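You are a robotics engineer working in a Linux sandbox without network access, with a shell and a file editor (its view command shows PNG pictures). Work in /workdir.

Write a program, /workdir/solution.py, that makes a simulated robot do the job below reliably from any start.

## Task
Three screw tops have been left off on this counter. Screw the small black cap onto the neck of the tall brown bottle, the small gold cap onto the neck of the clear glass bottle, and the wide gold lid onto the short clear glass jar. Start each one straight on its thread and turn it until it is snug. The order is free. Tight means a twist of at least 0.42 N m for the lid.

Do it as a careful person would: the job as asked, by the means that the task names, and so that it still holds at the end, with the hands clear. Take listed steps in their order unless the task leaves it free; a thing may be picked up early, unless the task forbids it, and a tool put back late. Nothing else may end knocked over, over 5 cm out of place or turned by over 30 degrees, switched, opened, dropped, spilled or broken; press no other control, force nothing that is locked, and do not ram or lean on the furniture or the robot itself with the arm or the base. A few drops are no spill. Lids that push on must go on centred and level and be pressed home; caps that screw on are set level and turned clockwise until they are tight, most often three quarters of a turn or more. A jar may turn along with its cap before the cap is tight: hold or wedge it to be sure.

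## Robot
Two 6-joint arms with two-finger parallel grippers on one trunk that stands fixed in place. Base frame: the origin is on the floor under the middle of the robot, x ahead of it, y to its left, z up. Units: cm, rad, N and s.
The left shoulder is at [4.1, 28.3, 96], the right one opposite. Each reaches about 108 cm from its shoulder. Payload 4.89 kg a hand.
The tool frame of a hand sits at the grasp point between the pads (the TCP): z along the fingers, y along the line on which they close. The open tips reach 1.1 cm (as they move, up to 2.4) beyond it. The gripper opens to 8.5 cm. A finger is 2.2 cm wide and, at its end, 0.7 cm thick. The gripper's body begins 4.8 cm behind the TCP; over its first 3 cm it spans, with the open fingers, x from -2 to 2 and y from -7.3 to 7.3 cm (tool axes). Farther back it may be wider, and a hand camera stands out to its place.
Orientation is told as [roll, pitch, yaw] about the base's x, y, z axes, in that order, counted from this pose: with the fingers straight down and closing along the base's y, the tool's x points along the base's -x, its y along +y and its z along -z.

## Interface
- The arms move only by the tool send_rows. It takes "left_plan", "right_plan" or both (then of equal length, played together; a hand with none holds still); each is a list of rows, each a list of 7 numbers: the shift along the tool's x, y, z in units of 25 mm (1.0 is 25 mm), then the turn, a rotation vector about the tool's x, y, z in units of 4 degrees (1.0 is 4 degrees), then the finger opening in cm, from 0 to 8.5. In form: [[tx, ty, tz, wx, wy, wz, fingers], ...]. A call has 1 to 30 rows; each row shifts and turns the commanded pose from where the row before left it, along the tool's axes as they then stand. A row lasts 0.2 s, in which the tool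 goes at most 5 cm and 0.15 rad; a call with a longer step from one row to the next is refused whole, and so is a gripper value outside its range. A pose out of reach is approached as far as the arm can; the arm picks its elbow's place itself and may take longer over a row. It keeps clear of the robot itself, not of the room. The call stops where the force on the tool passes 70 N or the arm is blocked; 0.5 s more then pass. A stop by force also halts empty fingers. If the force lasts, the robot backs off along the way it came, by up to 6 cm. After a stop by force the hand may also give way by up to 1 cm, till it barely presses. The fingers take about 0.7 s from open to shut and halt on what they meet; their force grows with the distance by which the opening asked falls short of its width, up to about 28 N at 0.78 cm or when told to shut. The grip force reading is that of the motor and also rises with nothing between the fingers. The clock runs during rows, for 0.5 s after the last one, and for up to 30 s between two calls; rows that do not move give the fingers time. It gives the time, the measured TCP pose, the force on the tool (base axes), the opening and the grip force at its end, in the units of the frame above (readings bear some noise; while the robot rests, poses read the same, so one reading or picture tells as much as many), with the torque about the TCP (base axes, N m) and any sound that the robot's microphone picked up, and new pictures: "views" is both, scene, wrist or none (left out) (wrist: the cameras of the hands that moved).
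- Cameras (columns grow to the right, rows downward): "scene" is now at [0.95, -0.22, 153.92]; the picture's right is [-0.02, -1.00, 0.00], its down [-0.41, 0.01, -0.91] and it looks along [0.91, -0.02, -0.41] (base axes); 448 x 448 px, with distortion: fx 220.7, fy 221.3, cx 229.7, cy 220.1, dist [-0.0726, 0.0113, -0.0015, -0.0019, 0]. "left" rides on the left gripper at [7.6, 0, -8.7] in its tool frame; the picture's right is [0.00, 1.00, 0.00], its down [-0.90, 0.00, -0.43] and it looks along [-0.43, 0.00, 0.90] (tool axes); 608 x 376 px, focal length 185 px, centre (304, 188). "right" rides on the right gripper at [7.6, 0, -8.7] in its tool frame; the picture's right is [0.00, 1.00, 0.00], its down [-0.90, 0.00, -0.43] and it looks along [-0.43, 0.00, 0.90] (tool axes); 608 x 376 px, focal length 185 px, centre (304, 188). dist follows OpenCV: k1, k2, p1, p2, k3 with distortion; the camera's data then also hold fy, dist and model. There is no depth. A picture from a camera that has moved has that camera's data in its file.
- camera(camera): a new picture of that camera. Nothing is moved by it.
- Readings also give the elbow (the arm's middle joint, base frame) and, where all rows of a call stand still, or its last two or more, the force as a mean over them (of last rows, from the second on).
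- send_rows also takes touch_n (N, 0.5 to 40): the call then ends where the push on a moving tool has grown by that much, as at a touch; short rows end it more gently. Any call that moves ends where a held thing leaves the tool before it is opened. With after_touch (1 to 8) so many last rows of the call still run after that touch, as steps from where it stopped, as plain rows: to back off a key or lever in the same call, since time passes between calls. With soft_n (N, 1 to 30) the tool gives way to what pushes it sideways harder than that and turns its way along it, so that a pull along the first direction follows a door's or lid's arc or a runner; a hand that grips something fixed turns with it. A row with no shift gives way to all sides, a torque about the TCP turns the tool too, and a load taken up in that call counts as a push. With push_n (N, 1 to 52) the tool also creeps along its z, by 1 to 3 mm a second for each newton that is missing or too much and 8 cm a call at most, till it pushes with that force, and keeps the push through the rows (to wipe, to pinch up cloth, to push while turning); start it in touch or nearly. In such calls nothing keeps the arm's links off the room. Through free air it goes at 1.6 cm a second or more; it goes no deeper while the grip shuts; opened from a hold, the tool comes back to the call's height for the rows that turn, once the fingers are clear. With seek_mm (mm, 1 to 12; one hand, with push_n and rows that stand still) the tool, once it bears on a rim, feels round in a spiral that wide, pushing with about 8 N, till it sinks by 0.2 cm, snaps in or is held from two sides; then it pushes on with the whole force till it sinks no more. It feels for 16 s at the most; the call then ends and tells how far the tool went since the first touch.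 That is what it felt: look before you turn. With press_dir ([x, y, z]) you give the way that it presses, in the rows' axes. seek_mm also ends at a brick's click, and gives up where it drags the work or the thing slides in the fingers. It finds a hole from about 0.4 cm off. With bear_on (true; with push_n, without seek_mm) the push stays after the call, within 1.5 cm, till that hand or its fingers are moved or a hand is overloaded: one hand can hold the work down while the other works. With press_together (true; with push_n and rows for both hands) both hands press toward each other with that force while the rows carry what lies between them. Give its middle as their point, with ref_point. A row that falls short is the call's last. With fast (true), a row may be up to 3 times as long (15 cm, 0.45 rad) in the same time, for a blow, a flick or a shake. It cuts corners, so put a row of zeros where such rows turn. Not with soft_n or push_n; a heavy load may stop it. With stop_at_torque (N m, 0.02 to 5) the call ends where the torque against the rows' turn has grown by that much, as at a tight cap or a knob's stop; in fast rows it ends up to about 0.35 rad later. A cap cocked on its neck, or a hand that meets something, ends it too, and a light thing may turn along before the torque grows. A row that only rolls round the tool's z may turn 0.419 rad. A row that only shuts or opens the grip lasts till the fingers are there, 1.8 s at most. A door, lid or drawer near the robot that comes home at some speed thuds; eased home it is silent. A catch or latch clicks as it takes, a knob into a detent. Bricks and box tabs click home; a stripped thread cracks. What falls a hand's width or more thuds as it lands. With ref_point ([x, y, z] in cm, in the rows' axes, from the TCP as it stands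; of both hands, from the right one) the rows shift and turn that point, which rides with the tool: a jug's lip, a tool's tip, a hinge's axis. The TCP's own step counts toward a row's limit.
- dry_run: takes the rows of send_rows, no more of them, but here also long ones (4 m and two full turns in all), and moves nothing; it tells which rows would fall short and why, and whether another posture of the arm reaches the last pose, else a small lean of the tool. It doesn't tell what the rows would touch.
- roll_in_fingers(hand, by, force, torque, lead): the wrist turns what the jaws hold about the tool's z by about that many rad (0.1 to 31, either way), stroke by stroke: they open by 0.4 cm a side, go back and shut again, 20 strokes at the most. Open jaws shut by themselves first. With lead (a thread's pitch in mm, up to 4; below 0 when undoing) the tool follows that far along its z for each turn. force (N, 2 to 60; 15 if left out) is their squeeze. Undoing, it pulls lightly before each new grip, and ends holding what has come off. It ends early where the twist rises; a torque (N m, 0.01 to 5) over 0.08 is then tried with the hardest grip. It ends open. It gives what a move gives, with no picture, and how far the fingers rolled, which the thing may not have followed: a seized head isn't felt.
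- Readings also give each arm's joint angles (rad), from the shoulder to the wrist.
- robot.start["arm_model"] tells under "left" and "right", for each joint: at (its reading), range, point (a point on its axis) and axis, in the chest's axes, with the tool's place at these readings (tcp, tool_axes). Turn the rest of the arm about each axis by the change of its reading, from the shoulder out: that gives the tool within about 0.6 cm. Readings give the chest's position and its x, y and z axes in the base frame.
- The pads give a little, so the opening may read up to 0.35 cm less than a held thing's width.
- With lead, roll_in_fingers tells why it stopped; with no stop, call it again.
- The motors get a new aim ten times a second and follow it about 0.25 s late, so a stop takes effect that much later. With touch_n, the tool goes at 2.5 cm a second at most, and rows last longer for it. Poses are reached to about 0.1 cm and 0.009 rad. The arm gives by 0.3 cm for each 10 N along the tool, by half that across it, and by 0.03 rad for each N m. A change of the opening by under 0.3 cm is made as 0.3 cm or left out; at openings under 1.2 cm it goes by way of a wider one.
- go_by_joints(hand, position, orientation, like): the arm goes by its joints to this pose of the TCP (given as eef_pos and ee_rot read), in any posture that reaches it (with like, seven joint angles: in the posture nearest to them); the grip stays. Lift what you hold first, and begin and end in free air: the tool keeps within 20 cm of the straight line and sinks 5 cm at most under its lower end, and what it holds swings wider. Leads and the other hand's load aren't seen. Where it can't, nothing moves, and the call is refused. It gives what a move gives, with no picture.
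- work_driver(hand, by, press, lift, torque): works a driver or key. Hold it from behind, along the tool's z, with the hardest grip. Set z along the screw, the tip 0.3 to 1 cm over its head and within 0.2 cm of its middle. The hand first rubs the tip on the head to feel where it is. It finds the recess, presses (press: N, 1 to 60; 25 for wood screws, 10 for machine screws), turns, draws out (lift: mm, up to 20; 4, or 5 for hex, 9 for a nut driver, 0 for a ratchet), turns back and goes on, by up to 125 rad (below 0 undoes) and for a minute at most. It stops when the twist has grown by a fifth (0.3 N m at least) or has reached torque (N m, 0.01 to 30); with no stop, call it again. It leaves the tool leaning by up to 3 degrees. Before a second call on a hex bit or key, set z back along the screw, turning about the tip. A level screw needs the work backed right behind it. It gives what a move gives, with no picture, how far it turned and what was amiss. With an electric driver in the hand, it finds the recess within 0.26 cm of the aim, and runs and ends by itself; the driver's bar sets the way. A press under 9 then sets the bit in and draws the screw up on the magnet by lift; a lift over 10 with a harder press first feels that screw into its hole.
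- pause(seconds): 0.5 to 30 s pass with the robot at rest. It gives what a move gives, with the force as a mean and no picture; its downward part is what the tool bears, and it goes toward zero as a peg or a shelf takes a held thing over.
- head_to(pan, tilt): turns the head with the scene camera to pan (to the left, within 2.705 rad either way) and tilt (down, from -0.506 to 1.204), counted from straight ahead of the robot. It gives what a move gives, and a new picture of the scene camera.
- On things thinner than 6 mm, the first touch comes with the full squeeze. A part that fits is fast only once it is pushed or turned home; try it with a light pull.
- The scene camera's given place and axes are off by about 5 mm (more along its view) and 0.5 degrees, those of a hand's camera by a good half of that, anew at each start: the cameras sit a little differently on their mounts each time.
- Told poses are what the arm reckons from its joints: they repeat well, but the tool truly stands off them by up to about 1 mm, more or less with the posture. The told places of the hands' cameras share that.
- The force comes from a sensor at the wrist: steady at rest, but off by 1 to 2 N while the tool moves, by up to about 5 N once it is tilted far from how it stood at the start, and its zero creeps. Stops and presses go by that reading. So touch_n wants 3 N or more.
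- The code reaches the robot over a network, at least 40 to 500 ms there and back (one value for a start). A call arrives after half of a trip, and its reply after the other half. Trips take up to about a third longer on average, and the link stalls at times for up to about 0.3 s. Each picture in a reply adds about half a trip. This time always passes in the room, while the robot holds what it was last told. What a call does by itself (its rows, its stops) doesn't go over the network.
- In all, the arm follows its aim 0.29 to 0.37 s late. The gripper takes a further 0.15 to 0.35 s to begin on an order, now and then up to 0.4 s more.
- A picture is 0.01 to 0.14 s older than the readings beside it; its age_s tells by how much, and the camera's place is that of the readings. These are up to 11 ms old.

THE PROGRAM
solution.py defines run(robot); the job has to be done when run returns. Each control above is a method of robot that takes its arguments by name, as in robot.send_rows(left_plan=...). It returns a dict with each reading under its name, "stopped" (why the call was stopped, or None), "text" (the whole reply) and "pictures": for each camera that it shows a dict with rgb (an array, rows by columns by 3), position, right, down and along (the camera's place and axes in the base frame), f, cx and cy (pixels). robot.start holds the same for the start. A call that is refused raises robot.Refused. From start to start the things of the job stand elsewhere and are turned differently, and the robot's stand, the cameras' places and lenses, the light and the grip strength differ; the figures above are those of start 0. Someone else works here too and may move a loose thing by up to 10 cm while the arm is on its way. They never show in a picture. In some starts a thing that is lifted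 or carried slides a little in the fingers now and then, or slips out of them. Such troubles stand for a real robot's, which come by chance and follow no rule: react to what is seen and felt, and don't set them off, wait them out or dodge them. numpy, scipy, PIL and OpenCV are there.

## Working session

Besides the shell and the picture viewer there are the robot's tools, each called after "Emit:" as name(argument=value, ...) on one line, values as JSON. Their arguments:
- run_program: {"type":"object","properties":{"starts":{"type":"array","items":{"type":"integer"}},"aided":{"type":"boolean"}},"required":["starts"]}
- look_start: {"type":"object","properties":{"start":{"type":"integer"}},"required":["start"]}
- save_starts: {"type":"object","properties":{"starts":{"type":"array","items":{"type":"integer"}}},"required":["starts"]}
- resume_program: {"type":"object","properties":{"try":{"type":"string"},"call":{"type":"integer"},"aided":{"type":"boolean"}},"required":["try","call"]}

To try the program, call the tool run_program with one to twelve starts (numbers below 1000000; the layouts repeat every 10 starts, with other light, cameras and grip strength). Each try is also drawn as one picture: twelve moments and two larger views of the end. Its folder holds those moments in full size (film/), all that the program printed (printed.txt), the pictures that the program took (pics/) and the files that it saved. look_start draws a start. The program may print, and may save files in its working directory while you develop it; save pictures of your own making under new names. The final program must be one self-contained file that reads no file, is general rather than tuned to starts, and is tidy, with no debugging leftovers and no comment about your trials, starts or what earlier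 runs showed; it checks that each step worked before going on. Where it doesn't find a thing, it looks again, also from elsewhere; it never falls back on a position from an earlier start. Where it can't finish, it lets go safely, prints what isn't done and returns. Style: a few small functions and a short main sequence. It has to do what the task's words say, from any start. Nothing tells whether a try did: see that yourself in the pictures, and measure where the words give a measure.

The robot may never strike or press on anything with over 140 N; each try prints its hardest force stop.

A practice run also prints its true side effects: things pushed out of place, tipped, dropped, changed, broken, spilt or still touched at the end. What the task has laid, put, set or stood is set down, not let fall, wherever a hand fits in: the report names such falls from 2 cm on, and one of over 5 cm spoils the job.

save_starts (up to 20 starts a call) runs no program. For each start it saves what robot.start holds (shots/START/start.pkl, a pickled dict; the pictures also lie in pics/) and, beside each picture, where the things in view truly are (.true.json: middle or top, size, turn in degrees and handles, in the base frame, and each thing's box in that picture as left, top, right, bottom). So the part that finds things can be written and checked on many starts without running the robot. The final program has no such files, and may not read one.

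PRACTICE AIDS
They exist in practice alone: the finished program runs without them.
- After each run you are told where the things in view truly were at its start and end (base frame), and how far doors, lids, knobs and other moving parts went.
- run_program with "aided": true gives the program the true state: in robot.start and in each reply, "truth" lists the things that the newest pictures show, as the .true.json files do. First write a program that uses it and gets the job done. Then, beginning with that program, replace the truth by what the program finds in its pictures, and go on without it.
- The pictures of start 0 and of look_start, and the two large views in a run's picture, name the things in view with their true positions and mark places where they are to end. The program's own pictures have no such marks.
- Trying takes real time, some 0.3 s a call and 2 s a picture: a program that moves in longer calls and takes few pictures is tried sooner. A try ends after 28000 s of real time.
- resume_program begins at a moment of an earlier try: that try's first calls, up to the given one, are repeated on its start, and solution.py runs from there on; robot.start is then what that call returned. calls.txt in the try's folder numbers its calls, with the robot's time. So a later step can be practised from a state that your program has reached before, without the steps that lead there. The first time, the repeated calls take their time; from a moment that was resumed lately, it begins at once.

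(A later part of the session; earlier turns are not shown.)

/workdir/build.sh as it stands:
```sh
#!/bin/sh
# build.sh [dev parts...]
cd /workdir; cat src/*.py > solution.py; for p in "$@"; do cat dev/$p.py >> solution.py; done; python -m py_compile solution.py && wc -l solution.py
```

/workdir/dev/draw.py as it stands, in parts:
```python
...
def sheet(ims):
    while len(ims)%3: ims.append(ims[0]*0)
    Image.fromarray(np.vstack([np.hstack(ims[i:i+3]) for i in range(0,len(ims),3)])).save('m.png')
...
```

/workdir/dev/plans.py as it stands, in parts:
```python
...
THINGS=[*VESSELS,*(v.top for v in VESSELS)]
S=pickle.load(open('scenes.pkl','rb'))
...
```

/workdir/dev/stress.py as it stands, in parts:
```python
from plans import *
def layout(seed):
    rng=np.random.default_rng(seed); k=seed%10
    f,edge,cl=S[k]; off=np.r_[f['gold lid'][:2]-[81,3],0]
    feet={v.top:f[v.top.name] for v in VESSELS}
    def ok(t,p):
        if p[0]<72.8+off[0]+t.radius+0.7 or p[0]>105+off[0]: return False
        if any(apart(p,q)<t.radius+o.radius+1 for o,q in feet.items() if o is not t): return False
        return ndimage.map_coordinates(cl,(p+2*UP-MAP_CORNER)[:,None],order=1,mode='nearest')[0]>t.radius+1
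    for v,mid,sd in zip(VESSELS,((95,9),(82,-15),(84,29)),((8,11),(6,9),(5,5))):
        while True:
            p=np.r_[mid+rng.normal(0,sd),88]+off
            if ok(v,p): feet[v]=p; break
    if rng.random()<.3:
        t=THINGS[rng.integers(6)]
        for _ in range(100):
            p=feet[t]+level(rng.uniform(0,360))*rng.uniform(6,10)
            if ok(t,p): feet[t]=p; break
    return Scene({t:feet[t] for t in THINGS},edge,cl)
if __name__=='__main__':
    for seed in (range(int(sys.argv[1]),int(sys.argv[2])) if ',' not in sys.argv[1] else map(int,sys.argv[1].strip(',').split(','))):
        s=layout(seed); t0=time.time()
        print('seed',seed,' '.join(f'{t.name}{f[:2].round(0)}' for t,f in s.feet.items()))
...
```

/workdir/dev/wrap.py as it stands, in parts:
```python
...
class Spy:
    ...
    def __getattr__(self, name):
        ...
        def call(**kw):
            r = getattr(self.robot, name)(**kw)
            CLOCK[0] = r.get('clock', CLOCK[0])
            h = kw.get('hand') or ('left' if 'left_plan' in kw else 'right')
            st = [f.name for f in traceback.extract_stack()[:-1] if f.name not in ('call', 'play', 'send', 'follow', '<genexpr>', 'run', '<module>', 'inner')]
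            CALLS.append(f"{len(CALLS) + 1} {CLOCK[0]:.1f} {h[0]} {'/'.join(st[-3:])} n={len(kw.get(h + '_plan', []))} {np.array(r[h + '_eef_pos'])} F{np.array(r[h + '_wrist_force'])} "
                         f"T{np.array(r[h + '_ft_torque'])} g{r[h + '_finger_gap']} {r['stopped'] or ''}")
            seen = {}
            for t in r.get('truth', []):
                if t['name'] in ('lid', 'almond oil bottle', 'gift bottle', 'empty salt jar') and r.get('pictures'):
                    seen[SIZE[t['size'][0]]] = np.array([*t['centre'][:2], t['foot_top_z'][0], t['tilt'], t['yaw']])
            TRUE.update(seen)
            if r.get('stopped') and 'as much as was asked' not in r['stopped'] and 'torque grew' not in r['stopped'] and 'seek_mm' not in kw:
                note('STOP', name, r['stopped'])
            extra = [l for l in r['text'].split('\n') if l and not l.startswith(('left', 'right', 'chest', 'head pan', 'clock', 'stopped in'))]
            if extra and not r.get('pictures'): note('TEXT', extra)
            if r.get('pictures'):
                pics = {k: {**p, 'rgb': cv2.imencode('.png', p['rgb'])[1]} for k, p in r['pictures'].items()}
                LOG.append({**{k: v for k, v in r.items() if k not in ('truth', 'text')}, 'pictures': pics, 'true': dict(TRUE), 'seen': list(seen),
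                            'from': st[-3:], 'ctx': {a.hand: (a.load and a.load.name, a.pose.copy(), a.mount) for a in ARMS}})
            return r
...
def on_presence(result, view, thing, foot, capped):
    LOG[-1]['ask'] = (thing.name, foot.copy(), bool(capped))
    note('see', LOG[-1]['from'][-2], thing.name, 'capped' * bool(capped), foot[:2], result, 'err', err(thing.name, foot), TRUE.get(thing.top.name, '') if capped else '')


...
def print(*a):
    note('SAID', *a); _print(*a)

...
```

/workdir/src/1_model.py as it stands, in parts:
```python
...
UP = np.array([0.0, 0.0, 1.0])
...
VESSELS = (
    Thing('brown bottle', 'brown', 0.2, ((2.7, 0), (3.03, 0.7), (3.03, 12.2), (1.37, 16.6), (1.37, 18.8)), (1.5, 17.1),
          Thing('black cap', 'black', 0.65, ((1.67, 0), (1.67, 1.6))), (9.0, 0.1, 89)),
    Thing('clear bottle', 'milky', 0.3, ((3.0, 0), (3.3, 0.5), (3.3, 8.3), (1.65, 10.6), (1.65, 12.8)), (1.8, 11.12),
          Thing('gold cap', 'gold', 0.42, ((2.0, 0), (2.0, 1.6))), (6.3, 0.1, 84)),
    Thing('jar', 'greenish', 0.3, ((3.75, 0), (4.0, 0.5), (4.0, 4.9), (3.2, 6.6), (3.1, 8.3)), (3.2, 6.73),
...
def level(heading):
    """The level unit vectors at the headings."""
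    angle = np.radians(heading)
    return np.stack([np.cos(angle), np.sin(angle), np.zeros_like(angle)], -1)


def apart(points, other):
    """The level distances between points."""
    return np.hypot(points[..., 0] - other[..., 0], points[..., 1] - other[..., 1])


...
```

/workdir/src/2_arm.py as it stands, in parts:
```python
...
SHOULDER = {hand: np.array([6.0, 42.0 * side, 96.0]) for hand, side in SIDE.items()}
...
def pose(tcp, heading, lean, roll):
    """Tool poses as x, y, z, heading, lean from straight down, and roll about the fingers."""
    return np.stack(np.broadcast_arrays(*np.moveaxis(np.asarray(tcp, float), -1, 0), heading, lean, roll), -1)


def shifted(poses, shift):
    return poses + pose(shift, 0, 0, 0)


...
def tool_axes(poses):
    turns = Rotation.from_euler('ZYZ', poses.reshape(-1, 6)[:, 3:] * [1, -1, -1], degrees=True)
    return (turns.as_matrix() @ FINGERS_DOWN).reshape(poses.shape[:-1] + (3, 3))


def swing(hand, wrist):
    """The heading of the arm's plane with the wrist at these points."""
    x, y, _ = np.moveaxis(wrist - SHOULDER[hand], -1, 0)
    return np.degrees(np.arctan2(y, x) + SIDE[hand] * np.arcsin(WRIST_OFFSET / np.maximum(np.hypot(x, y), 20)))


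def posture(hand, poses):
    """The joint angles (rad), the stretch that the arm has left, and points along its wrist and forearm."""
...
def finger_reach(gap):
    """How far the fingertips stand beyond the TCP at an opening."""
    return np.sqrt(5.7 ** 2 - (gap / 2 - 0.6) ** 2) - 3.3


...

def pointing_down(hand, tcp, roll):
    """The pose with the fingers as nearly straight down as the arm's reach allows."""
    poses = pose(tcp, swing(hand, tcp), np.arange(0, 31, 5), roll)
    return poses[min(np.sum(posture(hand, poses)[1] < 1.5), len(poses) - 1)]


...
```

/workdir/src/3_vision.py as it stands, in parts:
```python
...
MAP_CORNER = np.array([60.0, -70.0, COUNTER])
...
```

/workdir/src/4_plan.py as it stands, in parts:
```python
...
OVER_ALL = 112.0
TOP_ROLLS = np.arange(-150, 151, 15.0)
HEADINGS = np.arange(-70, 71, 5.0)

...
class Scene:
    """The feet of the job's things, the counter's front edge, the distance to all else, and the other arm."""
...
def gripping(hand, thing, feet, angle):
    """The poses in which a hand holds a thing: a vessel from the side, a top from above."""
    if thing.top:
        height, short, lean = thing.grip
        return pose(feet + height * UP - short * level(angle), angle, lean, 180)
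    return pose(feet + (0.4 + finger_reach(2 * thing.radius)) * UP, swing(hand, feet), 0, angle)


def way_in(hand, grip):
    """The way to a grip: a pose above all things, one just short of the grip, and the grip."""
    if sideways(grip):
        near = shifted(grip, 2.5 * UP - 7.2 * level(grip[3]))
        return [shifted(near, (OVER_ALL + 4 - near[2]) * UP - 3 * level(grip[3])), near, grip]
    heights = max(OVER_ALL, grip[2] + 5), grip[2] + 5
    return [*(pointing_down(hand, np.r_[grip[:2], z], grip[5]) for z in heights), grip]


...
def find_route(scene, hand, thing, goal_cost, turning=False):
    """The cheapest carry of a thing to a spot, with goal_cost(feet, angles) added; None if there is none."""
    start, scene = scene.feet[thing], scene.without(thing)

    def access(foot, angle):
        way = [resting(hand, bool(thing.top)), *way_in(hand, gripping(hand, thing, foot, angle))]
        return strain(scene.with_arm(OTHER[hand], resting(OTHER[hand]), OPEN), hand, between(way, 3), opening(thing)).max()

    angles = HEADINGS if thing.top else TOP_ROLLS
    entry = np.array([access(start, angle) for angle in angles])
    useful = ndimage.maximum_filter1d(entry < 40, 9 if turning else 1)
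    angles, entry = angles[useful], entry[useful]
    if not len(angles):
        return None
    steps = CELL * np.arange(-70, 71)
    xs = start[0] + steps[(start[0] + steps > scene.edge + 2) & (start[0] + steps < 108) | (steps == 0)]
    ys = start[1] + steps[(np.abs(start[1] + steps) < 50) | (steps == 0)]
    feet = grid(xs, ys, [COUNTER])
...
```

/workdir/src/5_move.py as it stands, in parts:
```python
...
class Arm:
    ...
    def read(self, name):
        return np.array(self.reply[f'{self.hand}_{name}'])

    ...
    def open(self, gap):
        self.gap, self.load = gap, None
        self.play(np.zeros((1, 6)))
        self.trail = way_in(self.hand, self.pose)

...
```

```bash
cd /workdir && pkill -f stress.py; grep -h -A1 "not where" runs/01[24]_*/notes.txt -B1 | grep "see" | cut -c1-150; grep -l "not where" runs/012_*/notes.txt; cd dev; python - <<'EOF'
from plans import *
for k in range(10):
    f,edge,cl=S[k]; print(k,edge,f['gold lid'][:2].round(0),(cl<0).sum())
top=VESSELS[2].top
for lean in (0,15,25,30):
  for z in (90.2,97.5,102.5,108.5):
    xs=np.arange(70,120,.2); p=pose(np.c_[xs,0*xs+20,0*xs+z],0,lean,0); p[:,3]=swing('left',p[:,:3])
    s=posture('left',p)[1]; x=xs[s>0.3].max(); print(lean,z,round(np.hypot(x-6,22),1),end=' | ')
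  print()
ims=[]
for k in range(10):
    f,edge,cl=S[k]; h=(cl<0).sum(2); ims.append(np.dstack([np.uint8(255-np.minimum(h,12)*20)[::-1,::-1]]*3))
sheet(ims,3,4)
EOF
```

```text
[49 c25 #8] see look clear bottle  [ 82.09 -14.91] 0.01 err [-7.71  4.09] 
[51 c25 #8] see look clear bottle  [ 80.57 -10.41] 0.01 err [-3.13  5.19] 
[59 c25 #8] see look clear bottle  [ 82.91 -14.69] -0.02 err [-3.69  7.31] 
0 73.5 [81.  3.] 55574
1 72.5 [81. -2.] 57376
2 72.5 [81.  3.] 56543
3 73.5 [81.  3.] 56115
4 68.5 [76. -7.] 73347
5 73.5 [81. -7.] 59329
6 77.5 [86. -7.] 48678
7 68.5 [76. -2.] 69566
8 73.5 [81. -2.] 57365
9 73.5 [81. -2.] 57749
0 90.2 90.1 | 0 97.5 88.2 | 0 102.5 86.3 | 0 108.5 83.5 | 
15 90.2 96.7 | 15 97.5 95.0 | 15 102.5 93.4 | 15 108.5 91.1 | 
25 90.2 100.6 | 25 97.5 99.3 | 25 102.5 97.9 | 25 108.5 95.8 | 
30 90.2 102.4 | 30 97.5 101.0 | 30 102.5 99.9 | 30 108.5 97.9 | 
```

View /workdir/dev/m.png

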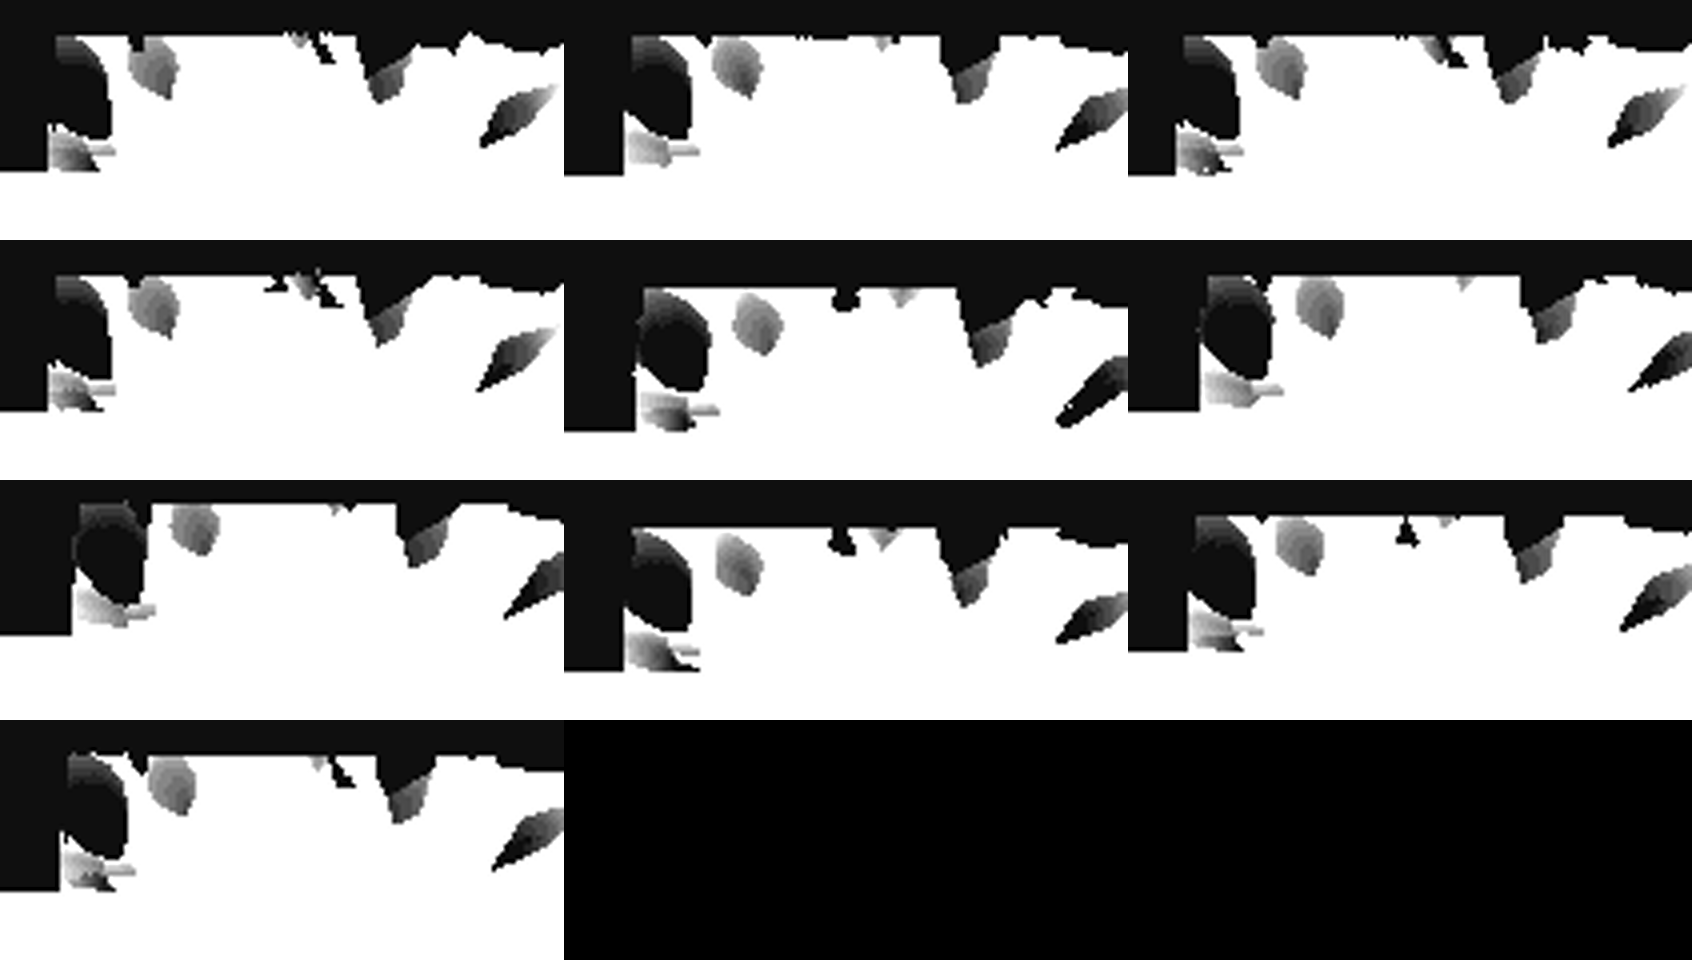

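```bash
cd /workdir && cp -r src src_014 && python - <<'EOF'
p='src/4_plan.py'; s=open(p).read()
s=s.replace('''TOP_ROLLS = np.arange(-150, 151, 15.0)
''','''TOP_ROLLS = np.r_[-150:0:15, 15:151:15].astype(float)
''')
s=s.replace('''    """The poses in which a hand holds a thing: a vessel from the side, a top from above."""
    if thing.top:
        height, short, lean = thing.grip
        return pose(feet + height * UP - short * level(angle), angle, lean, 180)
    return pose(feet + (0.4 + finger_reach(2 * thing.radius)) * UP, swing(hand, feet), 0, angle)
''','''    """The poses in which a hand holds a thing: a vessel from the side, a top from above.

    Unrolled, the hand leans back from a top; so it reaches further, and past what stands behind the top.
    """
    if thing.top:
        height, short, lean = thing.grip
        return pose(feet + height * UP - short * level(angle), angle, lean, 180)
    poses = pose(feet, swing(hand, feet), 25 * (angle == 0), angle)
    fingers = tool_axes(poses)[..., 2]
    return shifted(poses, (0.4 + apart(fingers, UP)[..., None]) * UP - finger_reach(2 * thing.radius) * fingers)
''')
s=s.replace("    angles = HEADINGS if thing.top else TOP_ROLLS\n","    angles = HEADINGS if thing.top else np.r_[TOP_ROLLS, 0]\n")
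s=s.replace('''    return [*(pointing_down(hand, np.r_[grip[:2], z], grip[5]) for z in heights), grip]
''','''    return [*(pointing_down(hand, np.r_[grip[:2], z], grip[5], grip[4]) for z in heights), grip]
''')
open(p,'w').write(s)
p='src/2_arm.py'; s=open(p).read()
s=s.replace('''def pointing_down(hand, tcp, roll):
    """The pose with the fingers as nearly straight down as the arm's reach allows."""
    poses = pose(tcp, swing(hand, tcp), np.arange(0, 31, 5), roll)
''','''def pointing_down(hand, tcp, roll, least_lean=0):
    """The pose with the fingers as nearly straight down as the arm's reach allows."""
    poses = pose(tcp, swing(hand, tcp), np.arange(least_lean, 46, 5), roll)
''')
open(p,'w').write(s)
p='dev/stress.py'; s=open(p).read()
old=s[s.index('def layout'):s.index("if __name__")]
new='''def layout(seed):
    rng=np.random.default_rng(seed); k=[0,2,3,1,8,9][seed%6]
    f,edge,cl=S[k]; off0=np.r_[np.round((f['gold lid'][:2]-[81,3])/5)*5,0]
    off=np.array([rng.choice([-5,0,0,5]),rng.choice([5,0,0,-5,-5,-10,-10]),0.]); d=off-off0
    cl=ndimage.shift(cl,d,order=0,mode='nearest'); edge+=d[0]
    feet={v.top:f[v.top.name]+d for v in VESSELS}
    def ok(t,p,gap=2.5):
        if p[0]<72.8+off[0]+t.radius+0.7 or p[0]>103+off[0] or min(apart(p,s) for s in SHOULDER.values())>104.5: return False
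        if any(apart(p,q)<t.radius+o.radius+gap for o,q in feet.items() if o is not t): return False
        return ndimage.map_coordinates(cl,(p+2*UP-MAP_CORNER)[:,None],order=1,mode='nearest')[0]>t.radius+1.5
    for v,mid,sd in zip(VESSELS,((95,9),(82,-15),(84,29)),((8,11),(6,9),(5,5))):
        while True:
            p=np.r_[mid+rng.normal(0,sd),88]+off
            if ok(v,p): feet[v]=p; break
    if rng.random()<.35:
        t=THINGS[rng.choice([1,1,1,1,1,1,0,2,3,4,5])]
        for _ in range(100):
            p=feet[t]+level(rng.uniform(0,360))*rng.uniform(6,10)
            if ok(t,p,1.5): feet[t]=p; break
    return Scene({t:feet[t] for t in THINGS},edge,cl)
'''
s=s.replace(old,new); open(p,'w').write(s)
EOF
cd dev; export OMP_NUM_THREADS=1; (timeout 560 python stress.py 11,19,42,61,62,69, > /dev/null 2>&1 &) ; pkill -f stress.py; (nohup python stress.py 0 60 > stress_a.out 2>&1 &); (nohup python stress.py 60 120 > stress_b.out 2>&1 &); sleep 560; cat stress_?.out | grep -c RESULT; grep "RESULT.*None" stress_?.out
```

```text
31
```

```bash
cd /workdir/dev; sleep 570; cat stress_?.out | grep -c RESULT; grep "RESULT.*None" stress_?.out
```

```text
68
```

```bash
cd /workdir/dev; sleep 570; cat stress_?.out | grep -c RESULT; grep "RESULT.*None" stress_?.out
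```

```text
104
```

```bash
cd /workdir/dev; sleep 300; cat stress_?.out | grep -c RESULT; grep "RESULT.*None" stress_?.out; cat > stat.py <<'EOF'
import re,sys,glob
import numpy as np
t=''.join(open(f).read() for f in sys.argv[1:])
w=[float(m) for m in re.findall(r'float64\((.*?)\)',t)]
print('worst job',np.percentile(w,[10,50,75,90,100]).round(1))
c=[float(m) for m in re.findall(r' c=([\d.]+)',t)]; print('route',len(c),np.percentile(c,[10,50,75,90,95,100]))
c=[float(m) for m in re.findall(r'fetch ([\d.]+)',t)]; print('fetch',np.percentile(c,[10,50,75,90,95,100]))
print('leaned',len(re.findall(r'(cap|lid) a=0/0',t)),'of',len(re.findall(r'(cap|lid) a=',t)))
for b in t.split('seed ')[1:]:
    if 'None' in b or any(float(m)>32 for m in re.findall(r' c=([\d.]+)',b)): print('seed',b)
EOF
mv stat.py sstat.py; python sstat.py stress_?.out
```

```text
116
worst job [16.7 28.9 38.4 46.9 67.5]
route 736 [ 1.4  5.   8.5 12.4 15.2 41.7]
fetch [1.1   2.2   3.425 4.73  5.4   9.6  ]
leaned 270 of 282
seed 36 brown bottle[93.  6.] clear bottle[ 83. -12.] jar[85. 33.] black cap[82. 18.] gold cap[ 82. -23.] gold lid[81.  3.]
   2.3 [3s] l clear bottle a=-35/-35 [ 83. -12.]->[ 81. -12.] n=2 c=1.1 fetch 1.2 roll -135 z 106 wr -133  
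   15.5 [10s] r brown bottle a=25/30 [93.  6.]->[79.  8.] n=11 c=5.8 fetch 2.9 roll 120 z 112 wr 134  
        first l gold lid a=0/0 [81.  3.]->[81. -2.] n=4 c=2.8
   45.4 [10s] l jar a=5/-20 [85. 33.]->[77.  7.] n=24 c=41.7 fetch 3.7 roll -120 z 101 wr -134  
RESULT 36 (np.float64(45.3865787092826), 1) 24
```

```bash
cd /workdir; pkill -f stress.py; sed -i "s/note('see', LOG\[-1\]\['from'\]\[-2\]/note('see', LOG[-1]['from'][-2]/" dev/wrap.py; grep -n "extract_stack" dev/wrap.py; sed -i "s/'follow', '<genexpr>'/'follow', 'settle', 'play_poses', '<genexpr>'/" dev/wrap.py; ./build.sh wrap && python -c "import solution"; cd dev; export OMP_NUM_THREADS=1; (nohup nice python stress.py 120 260 > stress_c.out 2>&1 &)
```

```text
29:            st = [f.name for f in traceback.extract_stack()[:-1] if f.name not in ('call', 'play', 'send', 'follow', '<genexpr>', 'run', '<module>', 'inner')]
1175 solution.py
```

Emit:
run_program(starts=[61,62,63,64,65,67,68,69,70,75,76,78], aided=true)

```text
start 61: the program ran to its end; ended at 653 s after 300 calls; force stops 0; side effects: none; picture: runs/015_start61/film.png
truly, at the start (base frame, cm): almond oil bottle middle [92.3, 12.3, 97.4], turned 65.0 degrees; gift bottle middle [83.1, -18.0, 94.4], turned 112.0 degrees; empty salt jar middle [79.4, 26.5, 92.1], turned 162.0 degrees; lid middle [82.0, -28.0, 88.8], turned 0.0 degrees
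truly, at the end (base frame, cm): almond oil bottle middle [92.6, 12.2, 97.4], turned 65.0 degrees; gift bottle middle [83.3, -18.1, 94.4], turned 113.0 degrees; empty salt jar middle [79.5, 26.5, 92.1], turned 169.0 degrees; lid middle [79.5, 26.5, 95.9], turned -100.0 degrees; lid middle [83.3, -18.1, 100.4], turned 103.0 degrees; salt scoop middle [82.0, 47.0, 90.1], turned -90.0 degrees; lid middle [92.6, 12.2, 106.4], turned 112.0 degrees
truly, parts that move: lotion keg pump slides from 0 (shut) to 25 (open) mm: -0 at the start, -0 to -0 on the way, -0 at the end; essence drawer slides from 0 (shut) to 360 (open) mm: 0 at the start, 0 to 0 on the way, 0 at the end; mould drawer slides from 0 (shut) to 360 (open) mm: 0 at the start, 0 to 0 on the way, 0 at the end
The black cap is tight on the brown bottle.
The gold cap is tight on the clear bottle.
The gold lid is tight on the jar.

start 62: the program ran to its end; ended at 694 s after 333 calls; force stops 0; side effects: none; picture: runs/015_start62/film.png
truly, at the start (base frame, cm): almond oil bottle middle [96.9, 1.8, 97.4], turned -100.0 degrees; gift bottle middle [80.6, -13.1, 94.4], turned 171.0 degrees; empty salt jar middle [85.6, 27.8, 92.1], turned 33.0 degrees
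truly, at the end (base frame, cm): almond oil bottle middle [97.1, 1.6, 97.4], turned -119.0 degrees; gift bottle middle [80.7, -13.1, 94.4], turned 171.0 degrees; empty salt jar middle [86.0, 27.6, 92.1], turned 22.0 degrees; lid middle [86.0, 27.6, 95.9], turned -116.0 degrees; lid middle [80.7, -13.1, 100.4], turned 105.0 degrees; salt scoop middle [82.0, 52.0, 90.1], turned -90.0 degrees; stirring stick middle [80.0, -62.0, 88.4], turned -90.0 degrees
truly, parts that move: lotion keg pump slides from 0 (shut) to 25 (open) mm: -0 at the start, -0 to -0 on the way, -0 at the end; essence drawer slides from 0 (shut) to 360 (open) mm: 0 at the start, 0 to 0 on the way, 0 at the end; mould drawer slides from 0 (shut) to 360 (open) mm: 0 at the start, 0 to 0 on the way, 0 at the end
The black cap is tight on the brown bottle.
The gold cap is tight on the clear bottle.
The gold lid is tight on the jar.

start 63: the program ran to its end; ended at 674 s after 339 calls; force stops 0; side effects: none; picture: runs/015_start63/film.png
truly, at the start (base frame, cm): almond oil bottle middle [101.9, 0.4, 97.4], turned 8.0 degrees; gift bottle middle [80.4, -10.6, 94.4], turned 149.0 degrees; empty salt jar middle [78.1, 29.7, 92.1], turned 106.0 degrees; lid middle [82.0, 18.0, 88.8], turned 0.0 degrees
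truly, at the end (base frame, cm): almond oil bottle middle [101.8, 0.2, 97.4], turned 6.0 degrees; gift bottle middle [80.8, -10.5, 94.4], turned 145.0 degrees; empty salt jar middle [78.1, 29.8, 92.1], turned 106.0 degrees; lid middle [78.1, 29.8, 95.9], turned 146.0 degrees; salt scoop middle [82.0, 52.0, 90.1], turned -90.0 degrees; lid middle [80.8, -10.5, 100.4], turned 86.0 degrees; stirring stick middle [80.0, -62.0, 88.4], turned -90.0 degrees
truly, parts that move: lotion keg pump slides from 0 (shut) to 25 (open) mm: -0 at the start, -0 to -0 on the way, -0 at the end; essence drawer slides from 0 (shut) to 360 (open) mm: 0 at the start, 0 to 0 on the way, 0 at the end; mould drawer slides from 0 (shut) to 360 (open) mm: 0 at the start, 0 to 0 on the way, 0 at the end
The black cap is tight on the brown bottle.
The gold cap is tight on the clear bottle.
The gold lid is tight on the jar.

start 64: the program ran to its end; ended at 703 s after 333 calls; force stops 0; side effects: none; picture: runs/015_start64/film.png
truly, at the start (base frame, cm): almond oil bottle middle [71.9, 17.7, 97.4], turned 178.0 degrees; gift bottle middle [86.3, -20.9, 94.4], turned 35.0 degrees; empty salt jar middle [83.0, 20.4, 92.1], turned -166.0 degrees; lid middle [77.0, 8.0, 88.8], turned 0.0 degrees
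truly, at the end (base frame, cm): almond oil bottle middle [71.9, 18.1, 97.4], turned -172.0 degrees; gift bottle middle [86.5, -20.8, 94.4], turned 36.0 degrees; empty salt jar middle [83.3, 20.3, 92.1], turned -166.0 degrees; lid middle [71.9, 18.1, 106.4], turned -152.0 degrees; salt scoop middle [77.0, 42.0, 90.1], turned -90.0 degrees; lid middle [86.5, -20.8, 100.4], turned 143.0 degrees; lid middle [83.3, 20.3, 95.9], turned 137.0 degrees; mixing cup middle [93.8, -36.0, 92.0], turned 0.0 degrees
truly, parts that move: lotion keg pump slides from 0 (shut) to 25 (open) mm: -0 at the start, -0 to -0 on the way, -0 at the end; essence drawer slides from 0 (shut) to 360 (open) mm: 0 at the start, 0 to 0 on the way, 0 at the end; mould drawer slides from 0 (shut) to 360 (open) mm: 0 at the start, 0 to 0 on the way, 0 at the end
The black cap is tight on the brown bottle.
The gold cap is tight on the clear bottle.
The gold lid is tight on the jar.

start 65: the program ran to its end; ended at 853 s after 403 calls; force stops 0; side effects: none; picture: runs/015_start65/film.png
truly, at the start (base frame, cm): almond oil bottle middle [99.1, 2.9, 97.4], turned 176.0 degrees; gift bottle middle [78.6, -42.2, 94.4], turned 29.0 degrees; empty salt jar middle [85.8, 18.8, 92.1], turned -117.0 degrees
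truly, at the end (base frame, cm): almond oil bottle middle [99.4, 2.9, 97.4], turned 180.0 degrees; gift bottle middle [79.5, -42.3, 94.4], turned 34.0 degrees; empty salt jar middle [85.7, 18.9, 92.1], turned -115.0 degrees; lid middle [79.5, -42.3, 100.4], turned 84.0 degrees; salt scoop middle [82.0, 42.0, 90.1], turned -90.0 degrees; lid middle [85.7, 18.9, 95.9], turned 99.0 degrees
truly, parts that move: lotion keg pump slides from 0 (shut) to 25 (open) mm: -0 at the start, -0 to -0 on the way, -0 at the end; essence drawer slides from 0 (shut) to 360 (open) mm: 0 at the start, 0 to 0 on the way, 0 at the end; mould drawer slides from 0 (shut) to 360 (open) mm: 0 at the start, 0 to 0 on the way, 0 at the end
The clear bottle is not where it was.
The black cap is tight on the brown bottle.
The gold cap is tight on the clear bottle.
The gold lid is tight on the jar.

start 67: the program ran to its end; ended at 750 s after 294 calls; force stops 0; side effects: none; picture: runs/015_start67/film.png
truly, at the start (base frame, cm): almond oil bottle middle [88.3, 8.7, 97.4], turned 90.0 degrees; gift bottle middle [79.5, -14.2, 94.4], turned -114.0 degrees; empty salt jar middle [81.6, 22.3, 92.1], turned -48.0 degrees
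truly, at the end (base frame, cm): almond oil bottle middle [88.4, 8.6, 97.4], turned 89.0 degrees; gift bottle middle [79.5, -14.2, 94.4], turned -114.0 degrees; empty salt jar middle [81.7, 22.2, 92.1], turned -48.0 degrees; salt scoop middle [77.0, 47.0, 90.1], turned -90.0 degrees; lid middle [81.7, 22.2, 95.9], turned 107.0 degrees; lid middle [79.5, -14.2, 100.4], turned 138.0 degrees; stirring stick middle [75.0, -67.0, 88.4], turned -90.0 degrees; lid middle [88.4, 8.6, 106.4], turned 3.0 degrees; dye pot middle [86.0, -63.0, 92.3], turned 0.0 degrees
truly, parts that move: lotion keg pump slides from 0 (shut) to 25 (open) mm: -0 at the start, -0 to -0 on the way, -0 at the end; essence drawer slides from 0 (shut) to 360 (open) mm: 0 at the start, 0 to 0 on the way, 0 at the end; mould drawer slides from 0 (shut) to 360 (open) mm: 0 at the start, 0 to 0 on the way, 0 at the end
The black cap is tight on the brown bottle.
The gold cap is tight on the clear bottle.
The gold lid is tight on the jar.

start 68: the program ran to its end; ended at 1181 s after 550 calls; force stops 0; side effects: none; picture: runs/015_start68/film.png
truly, at the start (base frame, cm): almond oil bottle middle [95.6, -8.7, 97.4], turned 62.0 degrees; gift bottle middle [83.0, -14.7, 94.4], turned 50.0 degrees; empty salt jar middle [83.9, 24.6, 92.1], turned 3.0 degrees
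truly, at the end (base frame, cm): almond oil bottle middle [94.5, -8.8, 97.4], turned 69.0 degrees; gift bottle middle [83.0, -14.6, 94.4], turned 52.0 degrees; empty salt jar middle [83.9, 24.7, 92.1], turned 3.0 degrees; lid middle [83.9, 24.7, 95.9], turned 136.0 degrees; salt scoop middle [82.0, 47.0, 90.1], turned -90.0 degrees; lid middle [83.0, -14.6, 100.4], turned 138.0 degrees
truly, parts that move: lotion keg pump slides from 0 (shut) to 25 (open) mm: -0 at the start, -0 to -0 on the way, -0 at the end; essence drawer slides from 0 (shut) to 360 (open) mm: 0 at the start, 0 to 0 on the way, 0 at the end; mould drawer slides from 0 (shut) to 360 (open) mm: 0 at the start, 0 to 0 on the way, 0 at the end
The clear bottle is not where it was.
The gold lid slipped from the left hand.
The black cap sits askew in the fingers.
The black cap sits askew in the fingers.
The black cap is tight on the brown bottle.
The gold cap is tight on the clear bottle.
The gold lid is tight on the jar.

start 69: the program ran to its end; ended at 657 s after 296 calls; force stops 0; side effects: none; picture: runs/015_start69/film.png
truly, at the start (base frame, cm): almond oil bottle middle [96.8, 7.6, 97.4], turned 164.0 degrees; gift bottle middle [91.2, -7.2, 94.4], turned -117.0 degrees; empty salt jar middle [84.0, 24.3, 92.1], turned -46.0 degrees
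truly, at the end (base frame, cm): almond oil bottle middle [96.0, 7.2, 97.4], turned 170.0 degrees; gift bottle middle [91.3, -7.2, 94.4], turned -117.0 degrees; empty salt jar middle [84.2, 24.4, 92.1], turned -46.0 degrees; lid middle [84.2, 24.4, 95.9], turned 93.0 degrees; salt scoop middle [82.0, 47.0, 90.1], turned -90.0 degrees
truly, parts that move: lotion keg pump slides from 0 (shut) to 25 (open) mm: -0 at the start, -0 to -0 on the way, -0 at the end; essence drawer slides from 0 (shut) to 360 (open) mm: 0 at the start, 0 to 0 on the way, 0 at the end; mould drawer slides from 0 (shut) to 360 (open) mm: 0 at the start, 0 to 0 on the way, 0 at the end
The black cap is tight on the brown bottle.
The gold cap is tight on the clear bottle.
The gold lid is tight on the jar.

start 70: the program ran to its end; ended at 612 s after 300 calls; force stops 0; side effects: none; picture: runs/015_start70/film.png
truly, at the start (base frame, cm): almond oil bottle middle [94.7, 9.5, 97.4], turned 118.0 degrees; gift bottle middle [82.1, -14.8, 94.4], turned -129.0 degrees; empty salt jar middle [84.3, 29.4, 92.1], turned -104.0 degrees
truly, at the end (base frame, cm): almond oil bottle middle [94.7, 9.4, 97.4], turned 119.0 degrees; gift bottle middle [82.2, -14.8, 94.4], turned -129.0 degrees; empty salt jar middle [84.4, 29.4, 92.1], turned -104.0 degrees; lid middle [84.4, 29.4, 95.9], turned 119.0 degrees; lid middle [82.2, -14.8, 100.4], turned 104.0 degrees; salt scoop middle [82.0, 52.0, 90.1], turned -90.0 degrees; stirring stick middle [80.0, -62.0, 88.4], turned -90.0 degrees
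truly, parts that move: lotion keg pump slides from 0 (shut) to 25 (open) mm: -0 at the start, -0 to -0 on the way, -0 at the end; essence drawer slides from 0 (shut) to 360 (open) mm: 0 at the start, 0 to 0 on the way, 0 at the end; mould drawer slides from 0 (shut) to 360 (open) mm: 0 at the start, 0 to 0 on the way, 0 at the end
The black cap is tight on the brown bottle.
The gold cap is tight on the clear bottle.
The gold lid is tight on the jar.

start 75: the program ran to its end; ended at 781 s after 341 calls; force stops 0; side effects: none; picture: runs/015_start75/film.png
truly, at the start (base frame, cm): almond oil bottle middle [99.1, 2.9, 97.4], turned 176.0 degrees; gift bottle middle [78.6, -42.2, 94.4], turned 29.0 degrees; empty salt jar middle [85.8, 18.8, 92.1], turned -117.0 degrees; lid middle [82.0, -33.0, 88.8], turned 0.0 degrees
truly, at the end (base frame, cm): almond oil bottle middle [99.6, 2.8, 97.4], turned 179.0 degrees; gift bottle middle [78.3, -42.1, 94.4], turned 26.0 degrees; empty salt jar middle [86.0, 18.9, 92.1], turned -117.0 degrees; lid middle [78.3, -42.1, 100.4], turned 3.0 degrees; salt scoop middle [82.0, 42.0, 90.1], turned -90.0 degrees; lid middle [86.0, 18.9, 95.9], turned 96.0 degrees
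truly, parts that move: lotion keg pump slides from 0 (shut) to 25 (open) mm: -0 at the start, -0 to -0 on the way, -0 at the end; essence drawer slides from 0 (shut) to 360 (open) mm: 0 at the start, 0 to 0 on the way, 0 at the end; mould drawer slides from 0 (shut) to 360 (open) mm: 0 at the start, 0 to 0 on the way, 0 at the end
The black cap is tight on the brown bottle.
The gold cap is tight on the clear bottle.
The gold lid is tight on the jar.

start 76: the program ran to its end; ended at 764 s after 349 calls; force stops 0; side effects: none; picture: runs/015_start76/film.png
truly, at the start (base frame, cm): almond oil bottle middle [96.8, -13.9, 97.4], turned -62.0 degrees; gift bottle middle [82.3, -22.2, 94.4], turned 97.0 degrees; empty salt jar middle [94.4, 18.1, 92.1], turned 159.0 degrees
truly, at the end (base frame, cm): almond oil bottle middle [96.6, -13.9, 97.4], turned -62.0 degrees; gift bottle middle [82.5, -22.1, 94.4], turned 98.0 degrees; empty salt jar middle [94.6, 17.9, 92.1], turned 159.0 degrees; lid middle [82.5, -22.1, 100.4], turned 141.0 degrees; salt scoop middle [87.0, 42.0, 90.1], turned -90.0 degrees
truly, parts that move: lotion keg pump slides from 0 (shut) to 25 (open) mm: -0 at the start, -0 to -0 on the way, -0 at the end; essence drawer slides from 0 (shut) to 360 (open) mm: 0 at the start, 0 to 0 on the way, 0 at the end; mould drawer slides from 0 (shut) to 360 (open) mm: 0 at the start, 0 to 0 on the way, 0 at the end
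The black cap is tight on the brown bottle.
The gold cap is tight on the clear bottle.
The gold lid is tight on the jar.

start 78: the program ran to its end; ended at 867 s after 347 calls; force stops 0; side effects: none; picture: runs/015_start78/film.png
truly, at the start (base frame, cm): almond oil bottle middle [95.6, -8.7, 97.4], turned 62.0 degrees; gift bottle middle [83.0, -14.7, 94.4], turned 50.0 degrees; empty salt jar middle [83.9, 24.6, 92.1], turned 3.0 degrees
truly, at the end (base frame, cm): almond oil bottle middle [95.6, -8.8, 97.4], turned 62.0 degrees; gift bottle middle [83.1, -14.7, 94.4], turned 50.0 degrees; empty salt jar middle [83.9, 24.6, 92.1], turned 1.0 degrees; lid middle [83.9, 24.6, 95.9], turned 61.0 degrees; salt scoop middle [82.0, 47.0, 90.1], turned -90.0 degrees; lid middle [83.1, -14.7, 100.4], turned 91.0 degrees
truly, parts that move: lotion keg pump slides from 0 (shut) to 25 (open) mm: -0 at the start, -0 to -0 on the way, -0 at the end; essence drawer slides from 0 (shut) to 360 (open) mm: 0 at the start, 0 to 0 on the way, 0 at the end; mould drawer slides from 0 (shut) to 360 (open) mm: 0 at the start, 0 to 0 on the way, 0 at the end
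The black cap is tight on the brown bottle.
The gold cap is tight on the clear bottle.
The gold lid is tight on the jar.
```

```bash
cd /workdir; cut -c1-210 runs/015_start68/notes.txt | grep -v "SURVEY"; grep "STOP\|CRASH" runs/015_*/notes.txt | cut -c1-250
```

```text
[14 c10 #2] mount [-0.18  0.26  0.42 -0.11  0.2   0.35]
[26 c18 #5] mount [ 0.27 -0.04  0.4  -0.01 -0.08 -0.  ]
[26 c18 #5] JOB 2 left clear bottle a=-35/-35 [ 83. -15.]->[ 81. -15.]
[40 c21 #6] see take clear bottle  [ 83.03 -14.79] 0.62 err [ 0.03 -0.09] 
[46 c23 #7] see take clear bottle  [ 83.03 -14.79] 0.69 err [ 0.03 -0.09] 
[52 c25 #8] see take clear bottle  [ 83.03 -14.79] -0.01 err [2.63 5.71] 
[52 c25 #8] SAID The clear bottle is not where it was.
[85 c46 #14] JOB 7 left clear bottle a=-35/-35 [ 80. -20.]->[ 80. -16.]
[99 c49 #15] see take clear bottle  [ 80.47 -20.57] 0.61 err [ 0.07 -0.07] 
[105 c51 #16] see take clear bottle  [ 80.47 -20.57] 0.65 err [ 0.07 -0.07] 
[111 c53 #17] see take clear bottle  [ 80.47 -20.57] 0.65 err [ 0.07 -0.07] 
[133 c64 #18] see hold clear bottle  [ 80.33 -16.05] 0.68 err [ 0.03 -0.15] 
[136 c66 #19] see take gold cap  [ 82.17 -28.13] 0.67 err [ 0.17 -0.13] 
[143 c68 #20] see take gold cap  [ 81.93 -28.13] 0.77 err [-0.07 -0.13] 
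[154 c74 #21] held gold cap [-0.05  0.    2.52] 0.64 true [-0.08 -0.05  2.66]
[160 c78 #21] press {} [ 80.35 -16.02 102.46] over seat 0.14 [-0.1  0.5  6.5] 
[164 c81 #22] see screw_on clear bottle capped [ 80.21 -15.97] 0.5 err [-0.09  0.03] [ 80.3 -16.   99.8   0.   39. ]
[208 c103 #22] bound at 253.33
[216 c109 #22] twist 0.58 at 12.5
[260 c134 #28] JOB 17 left gold lid a=0/0 [81. -2.]->[90. 11.]; right jar a=40/40 [84. 25.]->[82. 23.]
[290 c136 #29] see take gold lid  [80.97 -2.01] 0.94 err [-0.03 -0.01] 
[299 c139 #30] see take gold lid  [80.97 -1.97] 0.97 err [-0.03  0.03] 
[309 c143 #30] STOP send_rows stopped in row 16 (left hand): the held thing left the tool; the commanded pose is now the measured one
[312 c144 #30] SAID The gold lid slipped from the left hand.
[340 c164 #36] JOB 13 right jar a=40/40 [84. 25.]->[82. 23.]
[365 c167 #37] see take jar  [83.97 24.59] 0.73 err [ 0.07 -0.01] 
[371 c169 #38] see take jar  [83.97 24.59] 0.71 err [ 0.07 -0.01] 
[377 c171 #39] see take jar  [83.97 24.59] 0.83 err [ 0.07 -0.01] 
[399 c182 #40] see hold jar  [82.45 23.07] 0.6 err [ 0.05 -0.03] 
[404 c184 #41] see take gold lid  [90.87 10.61] 0.86 err [ 0.27 -0.09] 
[408 c186 #42] see take gold lid  [90.83 10.65] 0.84 err [ 0.23 -0.05] 
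[418 c192 #43] held gold lid [-0.19  0.    1.96] 0.63 true [-0.18 -0.03  2.13]
[425 c196 #43] press {} [82.59 23.24 97.51] over seat 0.15 [-1.7  0.4  6.4] 
[428 c199 #44] see screw_on jar capped [82.25 22.95] 0.39 err [-0.15 -0.15] [82.4 23.1 95.4  0.  34. ]
[471 c221 #44] bound at 253.33
[477 c226 #44] twist 0.58 at 10.0
[520 c251 #50] JOB 19 right black cap a=0/0 [82. 13.]->[80.  5.]; left brown bottle a=-30/-30 [95. -9.]->[79. -9.]
[534 c253 #51] see take black cap  [81.83 12.87] 0.96 err [-0.17 -0.13] 
[544 c256 #52] see take black cap  [81.87 12.91] 0.94 err [-0.13 -0.09] 
[562 c265 #52] moved right black cap a=0/0 [82. 13.]->[80.  5.]
[570 c268 #53] see take brown bottle  [95.67 -8.83] 0.55 err [ 0.07 -0.13] 
[575 c270 #54] see take brown bottle  [95.67 -8.83] 0.68 err [ 0.07 -0.13] 
[580 c272 #55] see take brown bottle  [95.63 -8.79] 0.83 err [ 0.03 -0.09] 
[604 c283 #56] see hold brown bottle  [78.95 -8.93] 0.59 err [-0.05 -0.13] 
[614 c286 #57] see take black cap  [80.61  5.61] 0.92 err [0.01 0.11] 
[623 c289 #58] see take black cap  [80.65  5.57] 0.9 err [0.05 0.07] 
[641 c296 #59] held black cap [0.16 0.01 2.35] 0.4 true [-0.07 -0.05  2.67]
[641 c296 #59] SAID The black cap sits askew in the fingers.
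[698 c325 #65] JOB 12 left brown bottle a=-35/-35 [79. -9.]->[79. -9.]
[712 c328 #66] see take brown bottle  [79.03 -8.99] 0.6 err [ 0.03 -0.19] 
[717 c330 #67] see take brown bottle  [79.03 -8.99] 0.74 err [ 0.03 -0.19] 
[722 c332 #68] see take brown bottle  [79.03 -8.99] 0.81 err [ 0.03 -0.19] 
[740 c340 #69] see hold brown bottle  [78.89 -9.09] 0.6 err [-0.01 -0.19] 
[749 c343 #70] see take black cap  [80.59  5.55] 0.87 err [-0.01  0.05] 
[759 c346 #71] see take black cap  [80.63  5.51] 0.84 err [0.03 0.01] 
[776 c353 #72] held black cap [0.08 0.01 2.19] 0.32 true [-0.07 -0.06  2.28]
[776 c353 #72] SAID The black cap sits askew in the fingers.
[833 c382 #78] JOB 19 left black cap a=0/0 [81.  5.]->[90. 11.]; right brown bottle a=10/30 [79. -9.]->[79.  9.]
[846 c384 #79] see take black cap  [80.55  5.47] 0.95 err [-0.05 -0.03] 
[855 c387 #80] see take black cap  [80.55  5.47] 0.93 err [-0.05 -0.03] 
[873 c396 #80] moved left black cap a=0/0 [81.  5.]->[90. 11.]
[882 c399 #81] see take brown bottle  [79.07 -8.97] 0.58 err [ 0.17 -0.07] 
[887 c401 #82] see take brown bottle  [79.07 -8.97] 0.6 err [ 0.17 -0.07] 
[892 c403 #83] see take brown bottle  [79.11 -8.97] 0.81 err [ 0.21 -0.07] 
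[918 c414 #84] see hold brown bottle  [78.65  8.85] 0.65 err [-0.05 -0.15] 
[921 c416 #85] see take black cap  [89.63 11.43] 0.9 err [0.03 0.03] 
[930 c419 #86] see take black cap  [89.63 11.43] 0.89 err [0.03 0.03] 
[942 c425 #87] held black cap [-0.14  0.    2.73] 0.64 true [-0.08 -0.04  2.72]
[949 c429 #87] press {} [ 78.73   8.94 108.56] over seat 0.03 [-0.1  1.   6. ] 
[952 c432 #88] see screw_on brown bottle capped [78.61  8.85] 0.58 err [-0.09 -0.05] [ 78.7   8.9 105.9   0.  -30. ]
[995 c454 #88] bound at 253.33
[1002 c459 #88] twist 0.58 at 10.0
[1047 c484 #94] JOB None
[1060 c487 #95] see take brown bottle capped [78.53 -8.85] 0.7 err [-0.27  0.05] [ 78.8  -8.9 105.6   0.   53. ]
[1065 c489 #96] see take brown bottle capped [78.53 -8.89] 0.73 err [-0.27  0.01] [ 78.8  -8.9 105.6   0.   53. ]
[1070 c491 #97] see take brown bottle capped [78.61 -8.93] 0.79 err [-0.19 -0.03] [ 78.8  -8.9 105.6   0.   53. ]
[1090 c500 #97] moved left brown bottle a=-25/-25 [79. -9.]->[95. -9.]
[1116 c517 #103] JOB None
[1126 c520 #104] see take clear bottle capped [ 80.45 -20.65] 0.57 err [ 0.05 -0.05] [ 80.4 -20.6  99.6   0.  138. ]
[1132 c522 #105] see take clear bottle capped [ 80.41 -20.65] 0.6 err [ 0.01 -0.05] [ 80.4 -20.6  99.6   0.  138. ]
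[1138 c524 #106] see take clear bottle capped [ 80.41 -20.65] 0.53 err [ 0.01 -0.05] [ 80.4 -20.6  99.6   0.  138. ]
[1155 c533 #106] moved right clear bottle a=5/5 [ 80. -21.]->[ 83. -15.]
[1181 c550 #112] JOB None
[1181 c550 #112] SAID The black cap is tight on the brown bottle.
[1181 c550 #112] SAID The gold cap is tight on the clear bottle.
[1181 c550 #112] SAID The gold lid is tight on the jar.
runs/015_start68/notes.txt:[309 c143 #30] STOP send_rows stopped in row 16 (left hand): the held thing left the tool; the commanded pose is now the measured one
```

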